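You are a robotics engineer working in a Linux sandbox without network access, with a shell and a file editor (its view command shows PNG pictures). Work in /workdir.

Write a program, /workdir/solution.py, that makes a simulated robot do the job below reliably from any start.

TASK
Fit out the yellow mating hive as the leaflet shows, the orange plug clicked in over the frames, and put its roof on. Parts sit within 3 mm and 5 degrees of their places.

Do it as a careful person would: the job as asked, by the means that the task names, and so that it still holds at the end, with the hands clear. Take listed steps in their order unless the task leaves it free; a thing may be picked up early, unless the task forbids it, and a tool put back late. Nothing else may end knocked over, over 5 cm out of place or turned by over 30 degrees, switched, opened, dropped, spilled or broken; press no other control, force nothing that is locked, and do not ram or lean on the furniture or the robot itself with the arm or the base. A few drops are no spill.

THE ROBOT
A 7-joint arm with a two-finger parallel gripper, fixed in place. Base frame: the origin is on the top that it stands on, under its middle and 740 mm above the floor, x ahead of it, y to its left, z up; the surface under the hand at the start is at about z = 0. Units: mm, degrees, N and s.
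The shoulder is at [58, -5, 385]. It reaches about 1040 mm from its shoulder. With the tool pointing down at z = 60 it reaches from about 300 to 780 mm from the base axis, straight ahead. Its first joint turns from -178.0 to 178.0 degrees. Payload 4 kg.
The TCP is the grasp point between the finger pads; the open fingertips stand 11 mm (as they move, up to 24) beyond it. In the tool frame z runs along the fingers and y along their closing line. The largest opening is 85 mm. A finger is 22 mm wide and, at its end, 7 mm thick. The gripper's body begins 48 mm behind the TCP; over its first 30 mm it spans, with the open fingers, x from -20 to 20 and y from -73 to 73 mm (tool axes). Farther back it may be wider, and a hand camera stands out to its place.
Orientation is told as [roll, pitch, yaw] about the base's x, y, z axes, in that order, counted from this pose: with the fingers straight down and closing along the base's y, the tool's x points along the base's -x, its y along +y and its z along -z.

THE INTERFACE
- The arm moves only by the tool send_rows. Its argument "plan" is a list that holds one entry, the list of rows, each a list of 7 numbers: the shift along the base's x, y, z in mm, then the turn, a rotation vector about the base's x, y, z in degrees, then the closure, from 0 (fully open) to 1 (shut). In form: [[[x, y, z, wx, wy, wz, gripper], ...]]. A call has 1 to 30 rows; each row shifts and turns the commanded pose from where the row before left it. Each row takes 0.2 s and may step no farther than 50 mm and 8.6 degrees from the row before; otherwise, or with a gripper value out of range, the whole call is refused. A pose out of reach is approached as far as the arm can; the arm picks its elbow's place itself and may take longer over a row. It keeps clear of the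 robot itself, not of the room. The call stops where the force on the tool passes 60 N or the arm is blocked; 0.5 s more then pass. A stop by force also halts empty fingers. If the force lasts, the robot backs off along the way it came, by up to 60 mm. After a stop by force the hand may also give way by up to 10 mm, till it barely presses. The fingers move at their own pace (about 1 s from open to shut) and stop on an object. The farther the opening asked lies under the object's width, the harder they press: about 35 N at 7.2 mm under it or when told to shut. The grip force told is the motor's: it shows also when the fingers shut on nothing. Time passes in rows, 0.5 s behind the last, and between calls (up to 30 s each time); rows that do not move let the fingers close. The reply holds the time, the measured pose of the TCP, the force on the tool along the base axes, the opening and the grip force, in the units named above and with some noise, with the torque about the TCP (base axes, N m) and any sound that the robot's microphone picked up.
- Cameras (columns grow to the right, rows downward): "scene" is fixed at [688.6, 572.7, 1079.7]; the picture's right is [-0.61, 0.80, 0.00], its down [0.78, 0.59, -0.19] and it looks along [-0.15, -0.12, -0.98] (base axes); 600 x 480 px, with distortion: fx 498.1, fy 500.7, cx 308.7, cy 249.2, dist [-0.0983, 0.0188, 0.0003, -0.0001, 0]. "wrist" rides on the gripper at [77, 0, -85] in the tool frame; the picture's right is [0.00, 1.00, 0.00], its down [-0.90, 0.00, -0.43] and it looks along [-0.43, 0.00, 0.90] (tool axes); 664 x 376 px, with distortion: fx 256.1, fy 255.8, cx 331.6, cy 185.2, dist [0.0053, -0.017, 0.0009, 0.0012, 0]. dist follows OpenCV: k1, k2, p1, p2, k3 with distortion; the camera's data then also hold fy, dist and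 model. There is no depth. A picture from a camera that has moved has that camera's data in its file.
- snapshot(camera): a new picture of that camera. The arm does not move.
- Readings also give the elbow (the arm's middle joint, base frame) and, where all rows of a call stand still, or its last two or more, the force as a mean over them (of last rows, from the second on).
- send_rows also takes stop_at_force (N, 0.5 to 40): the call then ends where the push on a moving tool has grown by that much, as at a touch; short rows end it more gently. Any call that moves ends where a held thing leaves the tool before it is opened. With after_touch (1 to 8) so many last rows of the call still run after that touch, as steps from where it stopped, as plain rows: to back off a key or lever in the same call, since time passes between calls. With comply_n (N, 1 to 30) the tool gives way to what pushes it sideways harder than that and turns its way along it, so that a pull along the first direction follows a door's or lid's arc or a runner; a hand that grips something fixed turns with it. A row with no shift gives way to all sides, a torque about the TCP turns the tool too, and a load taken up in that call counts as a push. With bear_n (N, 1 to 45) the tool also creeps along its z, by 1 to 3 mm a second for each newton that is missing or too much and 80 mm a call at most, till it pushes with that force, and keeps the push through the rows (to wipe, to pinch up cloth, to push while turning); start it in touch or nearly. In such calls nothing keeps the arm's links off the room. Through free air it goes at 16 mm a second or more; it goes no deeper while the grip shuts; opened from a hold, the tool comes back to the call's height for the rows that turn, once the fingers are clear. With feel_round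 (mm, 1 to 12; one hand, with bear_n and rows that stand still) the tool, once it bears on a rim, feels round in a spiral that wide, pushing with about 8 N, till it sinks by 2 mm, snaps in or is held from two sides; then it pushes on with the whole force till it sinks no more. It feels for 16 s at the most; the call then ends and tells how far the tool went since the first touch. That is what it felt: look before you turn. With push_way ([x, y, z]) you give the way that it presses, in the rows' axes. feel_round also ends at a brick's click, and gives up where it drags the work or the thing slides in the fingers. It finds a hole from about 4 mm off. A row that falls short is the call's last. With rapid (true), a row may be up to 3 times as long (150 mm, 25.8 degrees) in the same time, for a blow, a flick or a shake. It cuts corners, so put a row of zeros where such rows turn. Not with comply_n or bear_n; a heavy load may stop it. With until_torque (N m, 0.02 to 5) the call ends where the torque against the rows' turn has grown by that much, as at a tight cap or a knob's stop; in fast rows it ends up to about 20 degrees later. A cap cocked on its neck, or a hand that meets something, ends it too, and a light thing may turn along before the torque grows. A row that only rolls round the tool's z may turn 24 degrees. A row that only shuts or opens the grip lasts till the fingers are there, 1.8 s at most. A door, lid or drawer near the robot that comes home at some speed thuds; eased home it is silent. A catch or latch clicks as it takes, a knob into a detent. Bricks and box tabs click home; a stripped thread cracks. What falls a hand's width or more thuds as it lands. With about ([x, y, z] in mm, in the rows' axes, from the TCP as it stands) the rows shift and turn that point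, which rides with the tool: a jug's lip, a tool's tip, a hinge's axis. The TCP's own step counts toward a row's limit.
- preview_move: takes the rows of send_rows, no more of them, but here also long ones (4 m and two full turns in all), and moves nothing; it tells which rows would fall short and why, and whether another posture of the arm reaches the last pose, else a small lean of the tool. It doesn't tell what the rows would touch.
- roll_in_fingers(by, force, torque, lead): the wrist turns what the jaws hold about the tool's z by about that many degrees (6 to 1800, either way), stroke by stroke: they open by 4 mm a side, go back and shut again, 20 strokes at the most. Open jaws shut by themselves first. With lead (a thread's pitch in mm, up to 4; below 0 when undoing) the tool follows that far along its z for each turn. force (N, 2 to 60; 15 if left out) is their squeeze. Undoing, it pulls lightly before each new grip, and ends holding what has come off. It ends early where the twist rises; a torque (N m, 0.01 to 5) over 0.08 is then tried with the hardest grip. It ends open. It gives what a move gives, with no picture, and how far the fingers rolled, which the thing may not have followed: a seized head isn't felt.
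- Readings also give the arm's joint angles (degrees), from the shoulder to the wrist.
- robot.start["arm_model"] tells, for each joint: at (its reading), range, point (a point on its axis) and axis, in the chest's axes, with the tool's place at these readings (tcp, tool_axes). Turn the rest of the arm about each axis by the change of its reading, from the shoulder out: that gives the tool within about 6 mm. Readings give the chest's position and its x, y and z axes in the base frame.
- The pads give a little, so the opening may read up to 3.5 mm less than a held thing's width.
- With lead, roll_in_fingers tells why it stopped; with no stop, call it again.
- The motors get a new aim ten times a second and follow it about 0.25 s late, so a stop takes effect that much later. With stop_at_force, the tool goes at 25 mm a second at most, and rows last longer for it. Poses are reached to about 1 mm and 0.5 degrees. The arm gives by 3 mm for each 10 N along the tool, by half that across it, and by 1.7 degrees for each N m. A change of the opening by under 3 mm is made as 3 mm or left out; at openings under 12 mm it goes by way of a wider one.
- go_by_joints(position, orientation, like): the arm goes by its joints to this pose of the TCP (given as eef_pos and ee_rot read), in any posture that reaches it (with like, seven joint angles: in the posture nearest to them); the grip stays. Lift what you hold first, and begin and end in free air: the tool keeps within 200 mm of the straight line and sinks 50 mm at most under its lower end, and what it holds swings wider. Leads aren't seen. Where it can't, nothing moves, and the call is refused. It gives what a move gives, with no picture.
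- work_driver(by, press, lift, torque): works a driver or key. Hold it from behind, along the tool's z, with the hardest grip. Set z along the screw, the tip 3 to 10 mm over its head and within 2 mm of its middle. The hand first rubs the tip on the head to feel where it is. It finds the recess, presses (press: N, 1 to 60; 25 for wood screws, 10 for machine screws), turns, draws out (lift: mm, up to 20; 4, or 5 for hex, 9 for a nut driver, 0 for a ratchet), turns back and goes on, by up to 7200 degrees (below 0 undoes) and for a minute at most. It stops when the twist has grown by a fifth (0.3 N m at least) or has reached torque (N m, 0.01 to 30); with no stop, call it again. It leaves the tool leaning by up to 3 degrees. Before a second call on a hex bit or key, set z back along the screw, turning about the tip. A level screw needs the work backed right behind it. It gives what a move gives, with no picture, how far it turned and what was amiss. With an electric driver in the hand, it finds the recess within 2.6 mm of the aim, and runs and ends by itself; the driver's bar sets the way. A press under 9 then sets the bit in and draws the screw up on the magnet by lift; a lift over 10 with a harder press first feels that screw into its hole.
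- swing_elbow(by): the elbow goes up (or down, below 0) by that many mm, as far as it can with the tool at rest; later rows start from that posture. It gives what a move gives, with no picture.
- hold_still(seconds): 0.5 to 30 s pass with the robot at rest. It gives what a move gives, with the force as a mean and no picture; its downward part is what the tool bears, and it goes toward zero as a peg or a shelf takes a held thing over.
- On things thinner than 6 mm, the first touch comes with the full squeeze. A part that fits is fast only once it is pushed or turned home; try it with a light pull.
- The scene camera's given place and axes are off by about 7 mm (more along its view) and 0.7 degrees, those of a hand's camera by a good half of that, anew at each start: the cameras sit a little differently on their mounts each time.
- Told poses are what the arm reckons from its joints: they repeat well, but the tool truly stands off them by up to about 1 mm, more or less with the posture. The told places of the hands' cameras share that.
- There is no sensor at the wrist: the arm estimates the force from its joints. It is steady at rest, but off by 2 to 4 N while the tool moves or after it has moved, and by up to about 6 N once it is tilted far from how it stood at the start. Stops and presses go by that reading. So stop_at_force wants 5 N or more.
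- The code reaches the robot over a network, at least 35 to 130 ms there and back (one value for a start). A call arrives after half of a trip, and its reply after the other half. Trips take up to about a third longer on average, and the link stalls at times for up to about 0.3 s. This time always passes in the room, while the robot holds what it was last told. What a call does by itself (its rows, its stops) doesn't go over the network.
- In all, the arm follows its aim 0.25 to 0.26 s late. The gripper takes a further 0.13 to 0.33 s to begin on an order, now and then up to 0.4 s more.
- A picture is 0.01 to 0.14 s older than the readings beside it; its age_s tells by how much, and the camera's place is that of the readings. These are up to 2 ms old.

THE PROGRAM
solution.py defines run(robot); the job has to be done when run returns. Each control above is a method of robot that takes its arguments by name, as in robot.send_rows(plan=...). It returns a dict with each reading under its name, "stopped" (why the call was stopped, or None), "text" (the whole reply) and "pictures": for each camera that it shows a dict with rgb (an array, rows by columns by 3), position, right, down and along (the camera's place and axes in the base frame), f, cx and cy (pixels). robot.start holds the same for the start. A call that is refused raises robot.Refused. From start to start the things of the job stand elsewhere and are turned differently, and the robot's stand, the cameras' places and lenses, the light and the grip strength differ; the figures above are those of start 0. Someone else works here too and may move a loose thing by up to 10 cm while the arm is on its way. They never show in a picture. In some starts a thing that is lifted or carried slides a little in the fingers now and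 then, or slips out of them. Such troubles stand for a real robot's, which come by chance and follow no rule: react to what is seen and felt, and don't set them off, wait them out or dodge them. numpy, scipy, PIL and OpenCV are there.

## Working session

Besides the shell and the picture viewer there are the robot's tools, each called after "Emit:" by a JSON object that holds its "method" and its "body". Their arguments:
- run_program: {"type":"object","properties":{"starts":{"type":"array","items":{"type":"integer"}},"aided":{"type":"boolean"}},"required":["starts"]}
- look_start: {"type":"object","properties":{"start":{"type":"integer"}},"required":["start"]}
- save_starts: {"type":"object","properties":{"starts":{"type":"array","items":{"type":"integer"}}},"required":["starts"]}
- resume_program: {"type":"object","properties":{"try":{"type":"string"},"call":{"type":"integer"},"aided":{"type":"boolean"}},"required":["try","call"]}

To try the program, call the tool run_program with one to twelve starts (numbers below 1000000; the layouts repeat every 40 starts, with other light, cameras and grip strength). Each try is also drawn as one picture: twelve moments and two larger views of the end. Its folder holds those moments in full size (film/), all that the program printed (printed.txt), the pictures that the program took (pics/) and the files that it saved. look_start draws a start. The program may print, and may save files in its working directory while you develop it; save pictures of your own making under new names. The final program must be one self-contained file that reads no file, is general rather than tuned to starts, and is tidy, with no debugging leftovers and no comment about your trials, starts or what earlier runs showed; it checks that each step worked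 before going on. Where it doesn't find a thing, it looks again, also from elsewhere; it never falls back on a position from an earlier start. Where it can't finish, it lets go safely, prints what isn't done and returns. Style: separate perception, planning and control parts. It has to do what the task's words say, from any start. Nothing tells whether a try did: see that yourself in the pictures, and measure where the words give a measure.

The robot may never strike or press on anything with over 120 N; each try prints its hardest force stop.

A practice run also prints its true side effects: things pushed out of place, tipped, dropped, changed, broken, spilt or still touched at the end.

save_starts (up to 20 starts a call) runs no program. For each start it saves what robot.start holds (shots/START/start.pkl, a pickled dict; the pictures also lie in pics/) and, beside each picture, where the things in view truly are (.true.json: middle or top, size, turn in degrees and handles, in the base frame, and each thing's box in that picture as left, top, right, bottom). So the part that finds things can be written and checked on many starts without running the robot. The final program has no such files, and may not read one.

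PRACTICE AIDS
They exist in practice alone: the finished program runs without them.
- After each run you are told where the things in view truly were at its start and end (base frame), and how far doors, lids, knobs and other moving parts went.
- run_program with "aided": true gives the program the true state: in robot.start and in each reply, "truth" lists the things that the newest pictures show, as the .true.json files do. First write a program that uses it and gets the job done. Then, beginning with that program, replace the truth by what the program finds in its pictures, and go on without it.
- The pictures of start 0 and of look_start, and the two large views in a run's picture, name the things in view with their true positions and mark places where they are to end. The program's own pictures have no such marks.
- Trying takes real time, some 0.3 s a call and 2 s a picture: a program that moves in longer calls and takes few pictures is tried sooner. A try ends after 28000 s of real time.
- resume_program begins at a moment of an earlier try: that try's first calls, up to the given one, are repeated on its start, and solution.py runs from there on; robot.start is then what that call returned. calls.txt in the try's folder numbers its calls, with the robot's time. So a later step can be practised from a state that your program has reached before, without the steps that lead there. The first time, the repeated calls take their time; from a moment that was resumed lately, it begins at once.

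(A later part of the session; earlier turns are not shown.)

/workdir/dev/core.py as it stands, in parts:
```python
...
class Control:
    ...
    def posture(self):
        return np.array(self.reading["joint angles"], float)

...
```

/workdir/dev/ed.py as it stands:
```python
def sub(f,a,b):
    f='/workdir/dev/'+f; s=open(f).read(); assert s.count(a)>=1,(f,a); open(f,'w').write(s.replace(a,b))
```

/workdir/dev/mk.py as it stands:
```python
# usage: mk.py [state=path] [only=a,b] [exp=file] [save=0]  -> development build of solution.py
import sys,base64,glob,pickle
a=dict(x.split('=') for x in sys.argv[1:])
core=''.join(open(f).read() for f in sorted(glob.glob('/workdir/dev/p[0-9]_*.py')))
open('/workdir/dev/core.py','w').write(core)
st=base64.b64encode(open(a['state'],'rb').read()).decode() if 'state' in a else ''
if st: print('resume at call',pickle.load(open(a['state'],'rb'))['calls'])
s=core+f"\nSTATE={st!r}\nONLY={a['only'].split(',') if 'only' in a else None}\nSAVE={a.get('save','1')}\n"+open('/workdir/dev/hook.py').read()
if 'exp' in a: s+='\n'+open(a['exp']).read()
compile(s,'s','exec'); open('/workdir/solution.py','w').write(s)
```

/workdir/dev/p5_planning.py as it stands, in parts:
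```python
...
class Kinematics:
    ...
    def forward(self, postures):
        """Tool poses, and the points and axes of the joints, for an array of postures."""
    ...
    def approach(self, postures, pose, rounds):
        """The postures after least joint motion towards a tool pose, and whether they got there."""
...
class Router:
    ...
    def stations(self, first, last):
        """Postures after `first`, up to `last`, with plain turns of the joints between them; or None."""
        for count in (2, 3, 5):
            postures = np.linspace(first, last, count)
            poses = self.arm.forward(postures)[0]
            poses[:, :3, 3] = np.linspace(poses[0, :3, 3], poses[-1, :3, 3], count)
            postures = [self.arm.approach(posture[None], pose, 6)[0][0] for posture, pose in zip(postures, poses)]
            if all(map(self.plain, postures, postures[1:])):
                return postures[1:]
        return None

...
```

```bash
cd /workdir/dev; export OMP_NUM_THREADS=1; python - <<'E'
from ed import sub
sub('p5_planning.py','''        for count in (2, 3, 5):
            postures = np.linspace(first, last, count)
            poses = self.arm.forward(postures)[0]
            poses[:, :3, 3] = np.linspace(poses[0, :3, 3], poses[-1, :3, 3], count)
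            postures = [self.arm.approach(posture[None], pose, 6)[0][0] for posture, pose in zip(postures, poses)]
            if all(map(self.plain, postures, postures[1:])):
''','''        for count, in_line in ((2, False), (3, True), (5, True), (4, False), (6, False)):
            postures = list(np.linspace(first, last, count))
            if in_line:
                poses = self.arm.forward(np.array(postures))[0]
                poses[:, :3, 3] = np.linspace(poses[0, :3, 3], poses[-1, :3, 3], count)
                postures = [self.arm.approach(posture[None], pose, 6)[0][0] for posture, pose in zip(postures, poses)]
            if all(map(self.plain, postures, postures[1:])):
''')
E
python mk.py; (python t39.py 13 plug; python t39.py 31 g) > /tmp/a.txt 2>&1 & (python t39.py 16 plug; python t39.py 33 g) > /tmp/b.txt 2>&1; wait; cat /tmp/a.txt /tmp/b.txt | cut -c1-260; cat par.sh; cat hook.py
```

```text
13 [38s]  |plug stage 33s
31 [80s]  |gate shunt stage 53s
16 [13s] 
33 [70s]  |gate stage 10s |plug stage 34s
#!/bin/bash
export OMP_NUM_THREADS=1 OPENBLAS_NUM_THREADS=1; (python $1 $(seq 0 2 39) > /tmp/a.txt 2>&1 & python $1 $(seq 1 2 39) > /tmp/b.txt 2>&1; wait); sort -s -n -k1,1 /tmp/a.txt /tmp/b.txt


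# ---- development hook ----
import time as _time, pickle as _pickle, base64 as _b64, traceback as _tb, zlib as _zlib
np.set_printoptions(precision=1, suppress=True, linewidth=200)
_S = dict(calls=0, w=None, truth=[], shots=0, depth=0, f=None)
def _log(*a, show=False):
    w = _S['w']; s = ' '.join([f"[{_S['calls']:3d} {w.control.reading['time'] if w else 0:4.0f}s]"] + [str(x) for x in a])
    if _S['f'] is None: _S['f'] = open('log.txt', 'w')
    print(s, file=_S['f'], flush=True)
    if show: print(s, flush=True)
class _Robot:
    def __init__(s, r): s.r, s.start, s.Refused = r, r.start, r.Refused
    def __getattr__(s, n):
        f = getattr(s.r, n)
        def g(**k):
            try: out = f(**k)
            except s.Refused as e: _log('   REFUSED', n, e, {a: np.round(b).tolist() for a, b in k.items() if a != 'plan'}, _S['w'].control.posture, _S['w'].control.pose[:3, 3]); raise
            _S['calls'] += 1
            if out.get('truth'): _S['truth'] = out['truth']
            if n == 'snapshot':
                w = _S['w']; _S['shots'] += 1
                if SAVE: _pickle.dump(dict(cam=k['camera'], pic=out['pictures'][k['camera']], reading={a: b for a, b in w.control.reading.items() if a not in ('pictures',)}, state=_state(w, w.held is None and any(t.last is not None for t in w.kit.things)), truth=out.get('truth')), open(f"v{_S['calls']:03d}.pkl", 'wb'))
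            else:
                extra = [l for l in out['text'].splitlines() if not l.startswith('stopped') and any(x in l.lower() for x in ('sound', 'heard', 'short', 'reach', 'click', 'thud', 'slid', 'left the'))]
                if out.get('stopped') or extra: _log('   !', n, {a: b for a, b in k.items() if a != 'plan'}, (out.get('stopped') or '').split(';')[0].replace('the force on the tool changed by as much as was asked','touch'), extra, 'F', out['force'], 'z', out['eef_pos'][2])
                elif n == 'go_by_joints': _log('   swing', np.array(out['joint angles']) - k['like'])
            return out
        return g
def _state(w, pal=True):
    k = w.kit; allt = k.things + [k.hand]
    return dict(pal={n: _zlib.compress(c.palette.astype(np.float16).tobytes(), 1) for n, c in w.control.cameras.items() if pal}, things=[(t.local, None if t.carrier is None else allt.index(t.carrier), t.sure, t.last) for t in allt], bench=k.bench,
                cams={n: (c.error.copy(), list(c.greys), c.calibrated) for n, c in w.control.cameras.items()}, closure=w.control.closure,
                astray=[t.astray for t in allt], seats=[t.seat for t in allt], hints={i: t.hints for i, t in enumerate(allt)}, held=w.held and allt.index(w.held), model=_S['model'], calls=_S['calls'],
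                clicked=w.control.clicked, width=w.plan and w.plan.grip.width, home=w.home)
def _restore(w, s):
    k = w.kit; allt = k.things + [k.hand]
    for t, (l, c, su, la) in zip(k.things, s['things']): t.local, t.carrier, t.sure, t.last = l, None if c is None else allt[c], su, la
    for n, p in s.get('pal', {}).items(): c = w.control.cameras[n]; c.palette[:] = np.frombuffer(_zlib.decompress(p), np.float16).reshape(c.palette.shape)
    for t, x in zip(allt, s.get('astray', ())): t.astray = x
    for t, x in zip(allt, s.get('seats', [t.seat if t.carrier is k.rack else None for t in allt])): t.seat = x
    w.control.clicked = s.get('clicked', False); k.bench = s['bench']; w.control.closure = s['closure']; _S['calls'] = s['calls']
    for n, (e, g, c) in s['cams'].items(): m = w.control.cameras[n]; m.error[:] = e; m.greys = g; m.calibrated = c; m.correct()
    w.home = s.get('home', w.home); [setattr(allt[i], 'hints', p) for i, p in s['hints'].items()]; w.held = None if s['held'] is None else allt[s['held']]
def _wrap(cls, name, show, quiet=False):
    f = getattr(cls, name)
    def g(self, *a, **k):
        t = _time.process_time(); pre = show(self, a, None, None); _S['depth'] += quiet
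        try: r = f(self, *a, **k)
        finally: _S['depth'] -= quiet
        m = show(self, a, r, pre or 0)
        if m and not _S['depth']: _log(f'  {name}', m, f'({_time.process_time() - t:.1f}s)' if _time.process_time() - t > 1.5 else '')
        return r
    setattr(cls, name, g)
def _rel(P, Q): return np.r_[(inverse(Q) @ P)[:3, 3], rotvec(inverse(Q) @ P)]
def _err(t):
    c = [np.array(x['centre']) - t.centre for x in _S['truth'] if x['name'].split()[-1] in t.name.split() and ('rest' in t.name) == ('rest' in x['name'])] if t.known else []
    return f' TRUE{min(c, key=np.linalg.norm)}' if c else ''
def _plan(s, a, r, pre):
    if pre is None: return
    if r is None: return a[0].name + ' None'
    T = r.start @ r.grip.tool; U = r.place.pose @ r.grip.tool
    return f"{a[0].name} cost {r.cost:.1f} w{r.grip.width} gc{r.grip.cost:.1f} tw{r.grip.twist} open {r.taking.opening}/{r.leaving.opening} way {r.taking.way} tilt {np.degrees(np.arccos(-T[2,2])):.0f}->{np.degrees(np.arccos(-U[2,2])):.0f} entry {r.place.entry} {'' if r.onward else 'SWING'}"
def _gauge(s, a, r, pre):
    if pre is None: return [a[1].pose]
    return f"{a[1].name} {r} pick {s.debug[2].argmax()} sh {s.debug[0][s.debug[2].argmax()].share:.2f} dpart {_rel(a[1].pose, pre[0])} in hive {_rel(a[1].pose, s.hive.pose) if s.hive.known else ''}" + _err(a[1])
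def _track(s, a, r, pre):
    if pre is None: _S['fit'] = NO_FIT; return [a[1].pose]
    d = a[1].offset(a[1].pose, pre[0]); t = a[1]
    if a[0].tool is not None or r is False or d[0] > 3: return f"{t.name} {'W' if a[0].tool is not None else 'S'} {r} sh {_S['fit'].share:.2f} n {_S['fit'].count} moved {d[0]:.1f} {d[1]:.1f}" + (f' local {_rel(t.pose, t.carrier.pose)}' if t.carrier else '') + _err(t)
def _refit(s, a, r, pre):
    if pre is not None: _S['fit'] = r
def _find(s, a, r, pre):
    if pre is None: return
    return f"{a[1].name} {'W' if a[0].tool is not None else 'S'} sh {r.share:.2f} n {r.count} " + ('NONE' if r.pose is None else str(carry(r.pose, a[1].shape.centre)))
def _hooks():
    _wrap(Planner, 'stage', _plan, True); _wrap(Planner, 'clear_away', _plan, True); _wrap(Planner, 'rake', lambda s, a, r, pre: pre is not None and str(r and (r[0][:3, 3], r[1][:3, 3])), True); _wrap(Planner, 'plan', _plan); _wrap(Planner, 'shunt', lambda s, a, r, pre: pre is not None and (r and f'{r.cost:.1f} {_rel(r.place.pose, r.start)} at {r.grip.pinch}' or 'None'), True); _wrap(Kit, 'gauge', _gauge, True); _wrap(Kit, 'track', _track, True); _wrap(Kit, 'refit', _refit); _wrap(Kit, 'remeasure', _refit); _wrap(Kit, 'find', _find)
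    def _seek(s, a, r, pre):
        if pre is None: return
        f = r[1]; t = a[1]
        if f.pose is None: return t.name + ' none'
        c = carry(f.pose, t.shape.centre); e = [np.array(x['centre']) - c for x in _S['truth'] if x['name'].split()[-1] in t.name.split() and 'rest' not in x['name']]
        return f"{t.name} sh {f.share:.2f} n {f.count} at {c} up {f.pose[2, :3].round(2).tolist()}" + (f' TRUE{min(e, key=np.linalg.norm)}' if e else '')
    _wrap(Kit, 'seek', _seek, True); _wrap(Kit, 'sight_hive', lambda s, a, r, pre: pre is not None and f'{r.share:.2f}', True)
    doubt = Thing.doubt
    def d(self): _log(' > doubt', self.name); doubt(self)
    Thing.doubt = d
    _wrap(Control, 'feel', lambda s, a, r, pre: pre is not None and not r and apart(s.pose, a[0][-1])[0] > 2.5 and f'off {difference(s.pose, a[0][-1])} slack {s.arm.slack(a[0][-1]):.0f}')
    _wrap(Control, 'set_opening', lambda s, a, r, pre: pre is not None and a[0] == 0 and f"width {s.opening} F {s.reading['force']}")
    _wrap(Kit, 'calibrate', lambda s, a, r, pre: pre is not None and str(r) + ' '.join(str(c.error.round(2).tolist()) for c in {v.camera: 0 for v in a[0]}))
    for n in ('hunt', 'free', 'examine', 'inspect', 'pinch', 'shunt', 'lay_down', 'insert', 'verify'):
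        def wrap(n, f):
            def g(self, *a):
                x = getattr(a[0], 'thing', a[0]); _log(' >', n, getattr(x, 'name', ''), show=n in ('hunt', 'shunt', 'free')); return f(self, *a)
            return g
        setattr(Worker, n, wrap(n, getattr(Worker, n)))
    regain = Worker.regain
    def g(self, trouble):
        _log('TROUBLE', trouble, show=True); regain(self, trouble)
        _pickle.dump(_state(self), open(f"s_{_S['calls']:03d}.pkl", 'wb'))
    Worker.regain = g
_hooks()
_real_run = run
def run(robot):
    st = _pickle.loads(_b64.b64decode(STATE)) if STATE else None
    r = _Robot(robot); r.start = dict(robot.start)
    if st: r.start['arm_model'] = st['model']
    if 'eef_pos' not in r.start: r.start.update(robot.send_rows(plan=[[[0]*6+[st['closure']]]]))
    _S.update(model=r.start['arm_model'], calls=0, w=None, f=None, shots=0, truth=[])
    init, steps = Worker.__init__, Worker.steps
    def __init__(self, rb):
        init(self, rb); _S['w'] = self
        if st: _restore(self, st)
    def wrapped(self):
        def step(name, f):
            def g():
                _pickle.dump(_state(self), open(f"s_{name.replace(' ', '')}.pkl", 'wb')); _log('==', name, f'cpu {_time.process_time():.0f}')
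                return f()
            return name, g
        all_ = [step(n, f) for n, f in steps(self)]; names = [n.replace(' ', '') for n, _ in all_]
        if ONLY and ONLY[-1].endswith('+'): return all_[names.index(ONLY[0][:-1]):]
        return [s for s, n in zip(all_, names) if not ONLY or n in ONLY]
    Worker.__init__, Worker.steps = __init__, wrapped
    try:
        if 'experiment' in globals(): experiment(Worker(r))
        else: _real_run(r)
    except Exception: _log(_tb.format_exc()[-1200:], show=True)
    finally: Worker.__init__, Worker.steps = init, steps
    _pickle.dump(_state(_S['w']), open('s_end.pkl', 'wb')); _log('END', f"cpu {_time.process_time():.0f} shots {_S['shots']}", show=True)
```

```bash
cd /workdir/dev; cat p1_geometry.py p2_models.py
```

```text
import collections
import contextlib
import functools
import itertools
import re
import warnings

import cv2
import numpy as np
from scipy.ndimage import gaussian_filter
from scipy.optimize import least_squares
from scipy.spatial.distance import cdist
from scipy.spatial.transform import Rotation

# =============================================================================
# Geometry: poses are 4 x 4 matrices, lengths are mm, angles are degrees
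# =============================================================================

UP = np.array([0.0, 0.0, 1.0])


def shift(x=0.0, y=0.0, z=0.0):
    pose = np.eye(4)
    pose[:3, 3] = x, y, z
    return pose


def turn(x=0.0, y=0.0, z=0.0):
    """The turn by a rotation vector."""
    pose = np.eye(4)
    pose[:3, :3] = Rotation.from_rotvec([x, y, z], degrees=True).as_matrix()
    return pose


def inverse(pose):
    result = np.eye(4)
    result[:3, :3] = pose[:3, :3].T
    result[:3, 3] = -pose[:3, :3].T @ pose[:3, 3]
    return result


def carry(pose, points):
    return np.asarray(points, float) @ pose[:3, :3].T + pose[:3, 3]


def rotvec(matrix):
    return Rotation.from_matrix(matrix[..., :3, :3]).as_rotvec(degrees=True)


def unit(vectors):
    return vectors / np.maximum(np.linalg.norm(vectors, axis=-1, keepdims=True), 1e-9)


def heading(vector):
    return np.degrees(np.arctan2(vector[1], vector[0]))


def apart(a, b):
    """Distance and angle between two poses."""
    chord = np.linalg.norm(a[:3, :3] - b[:3, :3]) / np.sqrt(8)
    return np.linalg.norm(a[:3, 3] - b[:3, 3]), np.degrees(2 * np.arcsin(min(chord, 1.0)))


def within(a, b, distance, angle):
    gap = apart(a, b)
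    return bool(gap[0] < distance and gap[1] < angle)


def raised(pose, height, way=UP):
    return shift(*height * way) @ pose


def upright(pose):
    """The pose stood on the table."""
    return shift(*pose[:2, 3]) @ turn(z=heading(pose[:2, 0]))


def turned_about(pose, point, **rotation):
    """The pose turned about a point, in the outer axes."""
    return shift(*point) @ turn(**rotation) @ shift(*-np.asarray(point)) @ pose


def nudged(pose, step):
    """The pose shifted by step[:3] and turned by step[3:] about its own origin, in the outer axes."""
    result = turn(*step[3:]) @ pose
    result[:3, 3] = pose[:3, 3] + step[:3]
    return result


def difference(pose, origin):
    """The step that nudges origin to pose."""
    return np.r_[pose[:3, 3] - origin[:3, 3], rotvec(pose[:3, :3] @ origin[:3, :3].T)]


def between(a, b, count):
    """Evenly spaced poses after a, up to b."""
    step = difference(b, a)
    return [nudged(a, step * (i + 1) / count) for i in range(count)]


def line(a, b, stride=40.0):
    """Poses on the straight way from a to b, no farther apart than a row may go."""
    distance, angle = apart(a, b)
    return between(a, b, int(max(distance / stride, angle / (stride / 5.5))) + 1)


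def through(poses, stride=40.0):
    return [pose for a, b in zip(poses, poses[1:]) for pose in line(a, b, stride)]


TOOL_DOWN = turn(y=180)


def pose_of_reading(reading):
    pose = shift(*reading["eef_pos"])
    pose[:3, :3] = Rotation.from_euler("xyz", reading["ee_rot"], degrees=True).as_matrix()
    return pose @ TOOL_DOWN


def angles_of_pose(pose):
    with warnings.catch_warnings():
        warnings.simplefilter("ignore")
        return Rotation.from_matrix((pose @ TOOL_DOWN)[:3, :3]).as_euler("xyz", degrees=True)


# =============================================================================
# Models: the parts of the kit and the robot's hand, as boxes and round rods
# =============================================================================

MATERIALS = ["yellow", "pine", "liner", "brown", "comb", "white", "red", "blue", "orange", "wax",
             "ply", "tin", "green", "hole", "paper", "mesh", "robot"]
YELLOW, PINE, LINER, BROWN, COMB, WHITE, RED, BLUE, ORANGE, WAX, PLY, TIN, GREEN, HOLE, PAPER, MESH, ROBOT = range(17)
BACKGROUND = -1
CORNERS = np.array(list(itertools.product((0, 1), repeat=3)))
BOX_EDGES = [(a, b) for a in range(8) for b in range(a) if np.abs(CORNERS[a] - CORNERS[b]).sum() == 1]


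class Shape:
    """Boxes are (x0, x1, y0, y1, z0, z1, material); rods, along z, are (x, y, radius, z0, z1, material)."""

    def __init__(self, boxes=(), rods=()):
        self.boxes, self.rods = list(boxes), list(rods)
        bounds = self.boxes + [(x - r, x + r, y - r, y + r, z0, z1, m) for x, y, r, z0, z1, m in self.rods]
        bounds = np.array(bounds, float)
        self.low = np.minimum(bounds[:, 0:6:2], bounds[:, 1:6:2])
        self.high = np.maximum(bounds[:, 0:6:2], bounds[:, 1:6:2])
        self.material = bounds[:, 6].astype(int)
        self.centre = (self.low.min(0) + self.high.max(0)) / 2
        self.half = self.high.max(0) - self.centre
        self.radius = np.linalg.norm(self.half)
        count = len(self.boxes)
        corners = np.where(CORNERS, self.high[:count, None], self.low[:count, None])
        self.edges = corners[:, BOX_EDGES].reshape(-1, 2, 3)
        self.skins = {}

    def cast(self, origin, rays):
        """Distance, material and face number of what each unit ray meets first."""
        count, rows = len(self.boxes), np.arange(len(rays))
        slope = 1 / np.where(np.abs(rays) < 1e-9, 1e-9, rays)
        low, high = self.low - origin, self.high - origin
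        enter = np.full((len(rays), len(low)), -np.inf)
        leave, side = -enter, np.zeros(enter.shape, int)
        for axis in range(3):
            a, b = low[:, axis] * slope[:, axis, None], high[:, axis] * slope[:, axis, None]
            near, leave = np.minimum(a, b), np.minimum(leave, np.maximum(a, b))
            side[near > enter] = axis
            enter = np.maximum(enter, near)
        for i, (x, y, radius, *_) in enumerate(self.rods, count):
            offset = origin[:2] - (x, y)
            a, b = np.sum(rays[:, :2] ** 2, 1) + 1e-12, rays[:, :2] @ offset
            square = b * b - a * (offset @ offset - radius ** 2)
            root = np.sqrt(np.maximum(square, 0))
            side[(-b - root) / a > enter[:, i] - 1e-6, i] = 0
            enter[:, i] = np.where(square > 0, np.maximum(enter[:, i], (-b - root) / a), np.inf)
            leave[:, i] = np.minimum(leave[:, i], (-b + root) / a)
        enter[(enter > leave) | (enter < 0)] = np.inf
        first = enter.argmin(1)
        axis = side[rows, first]
        level = np.where(rays[rows, axis] > 0, self.low[first, axis], self.high[first, axis])
        return enter[rows, first], self.material[first], np.round(level * 4).astype(int) * 3 + axis

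    def distance(self, points):
        """Distance of each point from the shape, below 0 inside it."""
        gap = np.maximum(self.low - points[:, None], points[:, None] - self.high)
        for i, (x, y, radius, *_) in enumerate(self.rods, len(self.boxes)):
            gap[:, i, 0], gap[:, i, 1] = np.hypot(points[:, 0] - x, points[:, 1] - y) - radius, -radius
        return (np.linalg.norm(np.maximum(gap, 0), axis=2) + np.minimum(gap.max(2), 0)).min(1)

    def skin(self, spacing):
        """Points spread over the surface."""
        if spacing not in self.skins:
            points = []
            for low, high in zip(self.low[:len(self.boxes)], self.high):
                axes = [np.linspace(a, b, int(np.ceil((b - a) / spacing)) + 1) for a, b in zip(low, high)]
                points.append(np.stack(np.meshgrid(*axes), -1).reshape(-1, 3))
            for x, y, radius, z0, z1, _ in self.rods:
                angle = np.linspace(0, 2 * np.pi, max(12, int(6.3 * radius / spacing)), endpoint=False)
                for z in np.linspace(z0, z1, int(np.ceil((z1 - z0) / spacing)) + 1):
                    points.append(np.c_[x + radius * np.cos(angle), y + radius * np.sin(angle), 0 * angle + z])
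            points = np.unique(np.vstack(points).round(2), axis=0)
            self.skins[spacing] = points[self.distance(points) > -0.1]
        return self.skins[spacing]

    def boxes_at(self, pose):
        """The boxes at a pose whose axes lie nearly along the outer ones."""
        square = shift(*pose[:3, 3])
        square[:3, :3] = np.round(pose[:3, :3])
        corners = np.stack([carry(square, self.low), carry(square, self.high)], -1).reshape(-1, 6)
        return [(*corner, box[6]) for corner, box in zip(corners, self.boxes)]


def clearance(points, bodies, enough, table=True):
    """The least distance from the points to the bodies and the table, counted up to `enough`."""
    least = min(points[:, 2].min(), enough) if table else enough
    low, high = points.min(0), points.max(0)
    for shape, pose in bodies:
        centre = carry(pose, shape.centre)
        if np.linalg.norm(centre - np.clip(centre, low, high)) < shape.radius + least:
            local = carry(inverse(pose), points)
            local = local[np.all(np.abs(local - shape.centre) < shape.half + max(least, 0), axis=1)]
            if len(local):
                least = min(least, shape.distance(local).min())
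    return least


def both_sides(axis, *box):
    """A box and its mirror image across the plane normal to an axis."""
    twin = list(box)
    twin[2 * axis:2 * axis + 2] = -box[2 * axis + 1], -box[2 * axis]
    return [box, tuple(twin)]


# The hive stands on z = 0. Its frames hang at the -x end and its entrance is in the -y wall.
FLOOR, NOTCH, LEDGE, RIM, GUIDE_TOP = 12.0, 96.3, 106.8, 114.0, 52.0
FRAME_X, EXCLUDER_X, FEEDER_X, GATE_X, HOLE_X = (-85.5, -51.7, -17.9, 15.9), 41.8, 78.0, -51.8, -68.5


def hive_shape():
    boxes = [(-121, 121, -74, 74, 0, FLOOR, LINER), (GATE_X - 40, GATE_X + 40, -104, -74, 0, FLOOR, LINER)]
    boxes += both_sides(1, -121, 121, 69, 74, FLOOR, RIM, YELLOW)
    boxes += both_sides(0, 116.4, 121, -69, 69, FLOOR, RIM, YELLOW)
    boxes += both_sides(0, 105, 116.4, -69, 69, FLOOR, LEDGE, LINER)
    boxes += both_sides(1, -105, 105, 58, 69, FLOOR, NOTCH, LINER)
    cuts = [-105] + [x + s * 8 for x in FRAME_X for s in (-1, 1)] + [EXCLUDER_X - 5, EXCLUDER_X + 5, 105]
    for x0, x1 in zip(cuts[::2], cuts[1::2]):
        boxes += both_sides(1, x0, x1, 58, 69, NOTCH, LEDGE, LINER)
    boxes += both_sides(1, 47, 51, 50, 58, FLOOR, NOTCH, LINER)
    for s in (-1, 1):
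        boxes += [(GATE_X + s * 26.5, GATE_X + s * 34.5, -78.5, -74, FLOOR, GUIDE_TOP, LINER),
                  (GATE_X + s * 20, GATE_X + s * 34.5, -82.5, -78.5, FLOOR, GUIDE_TOP, LINER)]
    return Shape(boxes)


HIVE = hive_shape()
SHADOW = Shape([(-105, 105, -58, 58, FLOOR, NOTCH - 3, HOLE)])  # where it is too dark to see once parts hang there

# Frames and the excluder have their origin in the middle of the top bar's upper face.
FRAME = Shape([(-7, 7, -67, 67, -10, 0, PINE), (-5, 5, -54, 54, -86, -80, PINE), (-2, 2, -48, 48, -80, -10, COMB)]
              + both_sides(1, -5, 5, 48, 54, -80, -10, PINE))
EXCLUDER = Shape([(-4, 4, -67, 67, -10, 0, WHITE), (-2, 2, -57, 57, -94.5, -88, WHITE)]
                 + both_sides(1, -2, 2, 50, 57, -88, -10, WHITE) + [(-1, 1, -50, 50, -88, -10, MESH)])

# The rack's origin is between its second and third slot.
RACK_FRAMES = [shift(x, 0, 94) for x in (-60, -20, 20, 60)]
RACK_EXCLUDER = shift(98, 0, 102.5)
RACK = Shape([(-80, 152, -50, 50, 0, 8, BROWN)]
             + [(x + s * gap, x + s * (gap + 4.5), -30, 30, 8, 30, BROWN) for s in (-1, 1)
                for x, gap in ((-60, 6), (-20, 6), (20, 6), (60, 6), (98, 3), (133, 2.5))])

# The gate's origin is at the foot of its back; its lug points to -y.
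GATE = Shape([(-25, 25, -3, 0, 7, 80, RED), (-13, 13, -19, -3, 62, 80, RED)]
             + both_sides(0, 15.5, 25, -3, 0, 0, 7, RED) + both_sides(0, 3.5, 8.5, -3, 0, 0, 7, RED))
FEEDER = Shape([(-22, 22, -53, 53, 0, 3, BLUE), (-22, 22, -6, 6, 76, 90, BLUE)]
               + both_sides(0, 22, 25, -56, 56, 0, 90, BLUE) + both_sides(1, -22, 22, 53, 56, 0, 90, BLUE))

# The plug's origin is under its head.
PLUG = Shape(rods=[(0, 0, 13.8, 0.1, 15.8, ORANGE), (0, 0, 9.3, -5.8, 0.1, ORANGE),
                   (0, 0, 5.3, -16, -5.8, WAX), (0, 0, 3.9, -19, -16, WAX)])
REST = Shape(rods=[(0, 0, 23, 0, 24, BROWN), (0, 0, 10.5, 23, 24.05, HOLE)])
BOARD = Shape([(-114, 114, -67, 67, 0, 6, PLY), (-6, 6, -37.7, 37.7, 6, 24, BROWN)],
              [(HOLE_X, 0, 10.3, 5, 6.05, HOLE)])
ROOF = Shape([(-130.1, 130.1, -83.1, 83.1, 38.5, 40, TIN), (-44.8, 44.8, -8.9, 8.9, 40, 62, BROWN)]
             + both_sides(0, 124, 130, -83, 83, 0, 38.5, GREEN) + both_sides(1, -124, 124, 77, 83, 0, 38.5, GREEN))

# The leaflet leans back from its foot; nothing is sought in the space under it.
LEAFLET = Shape([(-210, 210, 0, 3, 10, 307, PAPER), (-200, 200, 1, 3, 0, 10, ROBOT)])
LEAFLET_LEAN = turn(x=-31.3)
UNDER_LEAFLET = Shape([(-215, 215, 15, 200, 0, 25, ROBOT)])

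# The robot's own foot, plate, column and pole, in the base frame, and the wall behind the bench.
STAND = Shape([(-93, 123, -143, 215, 62, 103, ROBOT)], [(0, 0, 115, 0, 62, ROBOT), (60, 0, 50, 103, 430, ROBOT)])
POLE = Shape(rods=[(-60, 165, 30, 103, 1200, ROBOT)])
WALL = Shape([(100, 1500, -300, -110, 0, 1500, ROBOT)])


def fingertip(width):
    """How far the fingertips stand beyond the TCP at this opening."""
    return np.sqrt(57.5 ** 2 - (width / 2 - 5.7) ** 2) - 33.0


@functools.lru_cache(None)
def finger_shape(width):
    y, z = width / 2, fingertip(width)
    boxes = []
    for box in ((-11, 11, y, y + 7.8, z - 10, z), (-11, 11, y, y + 9.5, z - 20, z - 10),
                (-11, 11, y, y + 12, z - 30, z - 20), (-12, 12, y, y + 16, z - 38, z - 30),
                (-14, 14, y, y + 31, z - 58, z - 38), (-19.5, 19.5, y - 2, y + 14, z - 58, z - 39)):
        boxes += both_sides(1, *box, ROBOT)
    return Shape(boxes)


@functools.lru_cache(None)
def knuckle_shape(width):
    span, z = max(width / 2 + 31, 48), fingertip(width) - 58
    return Shape([(-20, 20, -span, span, -62, z, ROBOT), (-20, 20, -max(span, 64), max(span, 64), -100, -62, ROBOT)])


@functools.lru_cache(None)
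def palm_shape(width):
    fittings = [(36, 70, -6, 6, -128, -94, ROBOT), (64, 101, -15, 15, -121, -80, ROBOT),
                (-64, -36, -18, 18, -128, -82, ROBOT), (38, 80, -47, 47, -172, -138, ROBOT)]
    return Shape(knuckle_shape(width).boxes + fittings, [(0, 0, 39, -140, -78, ROBOT), (0, 0, 47, -200, -140, ROBOT)])


# A place to pinch across a thing's "x", "y" or "z". The hand may slide sideways, tilt about the closing line,
# and come twisted about the thing's z, so that the closing fingers turn the thing.
Handle = collections.namedtuple("Handle", "point closing width slides tilts twists",
                                defaults=[(0,), range(-70, 71, 5), (0,)])
ALL_ROUND = range(0, 360, 15)


class Thing:
    """A rigid body whose pose is known in the base frame, or relative to the thing that carries it.

    `marks` are the materials by which it is spotted, `rests` the ways in which it can lie on the table,
    `period` is the turn about its z that leaves it the same, and `handles` tell where it is best pinched.
    The `spares` are handles by which it can be got out of an awkward place.
    """

    def __init__(self, name, shape, marks=(), rests=(np.eye(4),), period=360, handles=(), spares=()):
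        self.name, self.shape, self.marks, self.period = name, shape, marks, period
        self.handles, self.spares = tuple(handles), tuple(spares)
        self.rests = [shift(z=-carry(rest, shape.skin(6))[:, 2].min()) @ rest for rest in rests]
        self.twins = [np.eye(4)] + [turn(z=180)] * (period == 180)
        self.carrier, self.local = None, None
        self.seat = None  # its slot in its carrier
        self.sure = False  # whether a close picture has shown it where it is
        self.last = None  # where it was before it was lost
        self.astray = False  # whether it has ever been lost
        self.hints = []  # poses near which it may have come to lie

    @property
    def known(self):
        return self.local is not None and (self.carrier is None or self.carrier.known)

    @property
    def pose(self):
        return self.local if self.carrier is None else self.carrier.pose @ self.local

    @pose.setter
    def pose(self, pose):
        self.local, self.last = pose if self.carrier is None else inverse(self.carrier.pose) @ pose, None

    @property
    def centre(self):
        return carry(self.pose, self.shape.centre)

    def ride(self, carrier, seat=None):
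        pose = self.pose
        self.carrier, self.seat = carrier, seat
        self.pose = pose

    def rides(self, other):
        return self.carrier is not None and (self.carrier is other or self.carrier.rides(other))

    def lose(self):
        self.hints, self.astray = self.hints + [self.pose], True
        self.last, self.carrier, self.local, self.seat, self.sure = self.pose, None, None, None, False

    def doubt(self):
        """Note that the thing is not where it was thought to be; one that was not on the table may be anywhere."""
        self.sure = False
        if self.known and (self.carrier is not None or self.levelled(self.pose) is None):
            self.lose()

    def offset(self, a, b):
        """Distance of the middle and angle between two poses of the thing, up to its symmetry."""
        distance = np.linalg.norm(carry(a, self.shape.centre) - carry(b, self.shape.centre))
        if self.period == 0:
            return distance, np.degrees(np.arccos(min(a[:3, 2] @ b[:3, 2], 1)))
        return distance, min(apart(a @ twin, b)[1] for twin in self.twins)

    def levelled(self, pose):
        """The nearest pose in which the thing rests on the table, or None if this one is far from any."""
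        middle = carry(pose, self.shape.centre)
        for rest, twin in itertools.product(self.rests, self.twins):
            up, height = (rest @ twin)[2, :3], carry(rest, self.shape.centre)[2]
            if self.period == 0:
                up = np.r_[unit(pose[2, :2]) * np.hypot(*up[:2]), up[2]]
            tilt = np.degrees(np.cross(pose[:3, :3] @ up, UP))
            if up @ pose[2, :3] > 0.998 and abs(middle[2] - height) < 3:
                return nudged(pose @ shift(*self.shape.centre), np.r_[0, 0, height - middle[2], tilt]) @ shift(
                    *-self.shape.centre)
        return None
```

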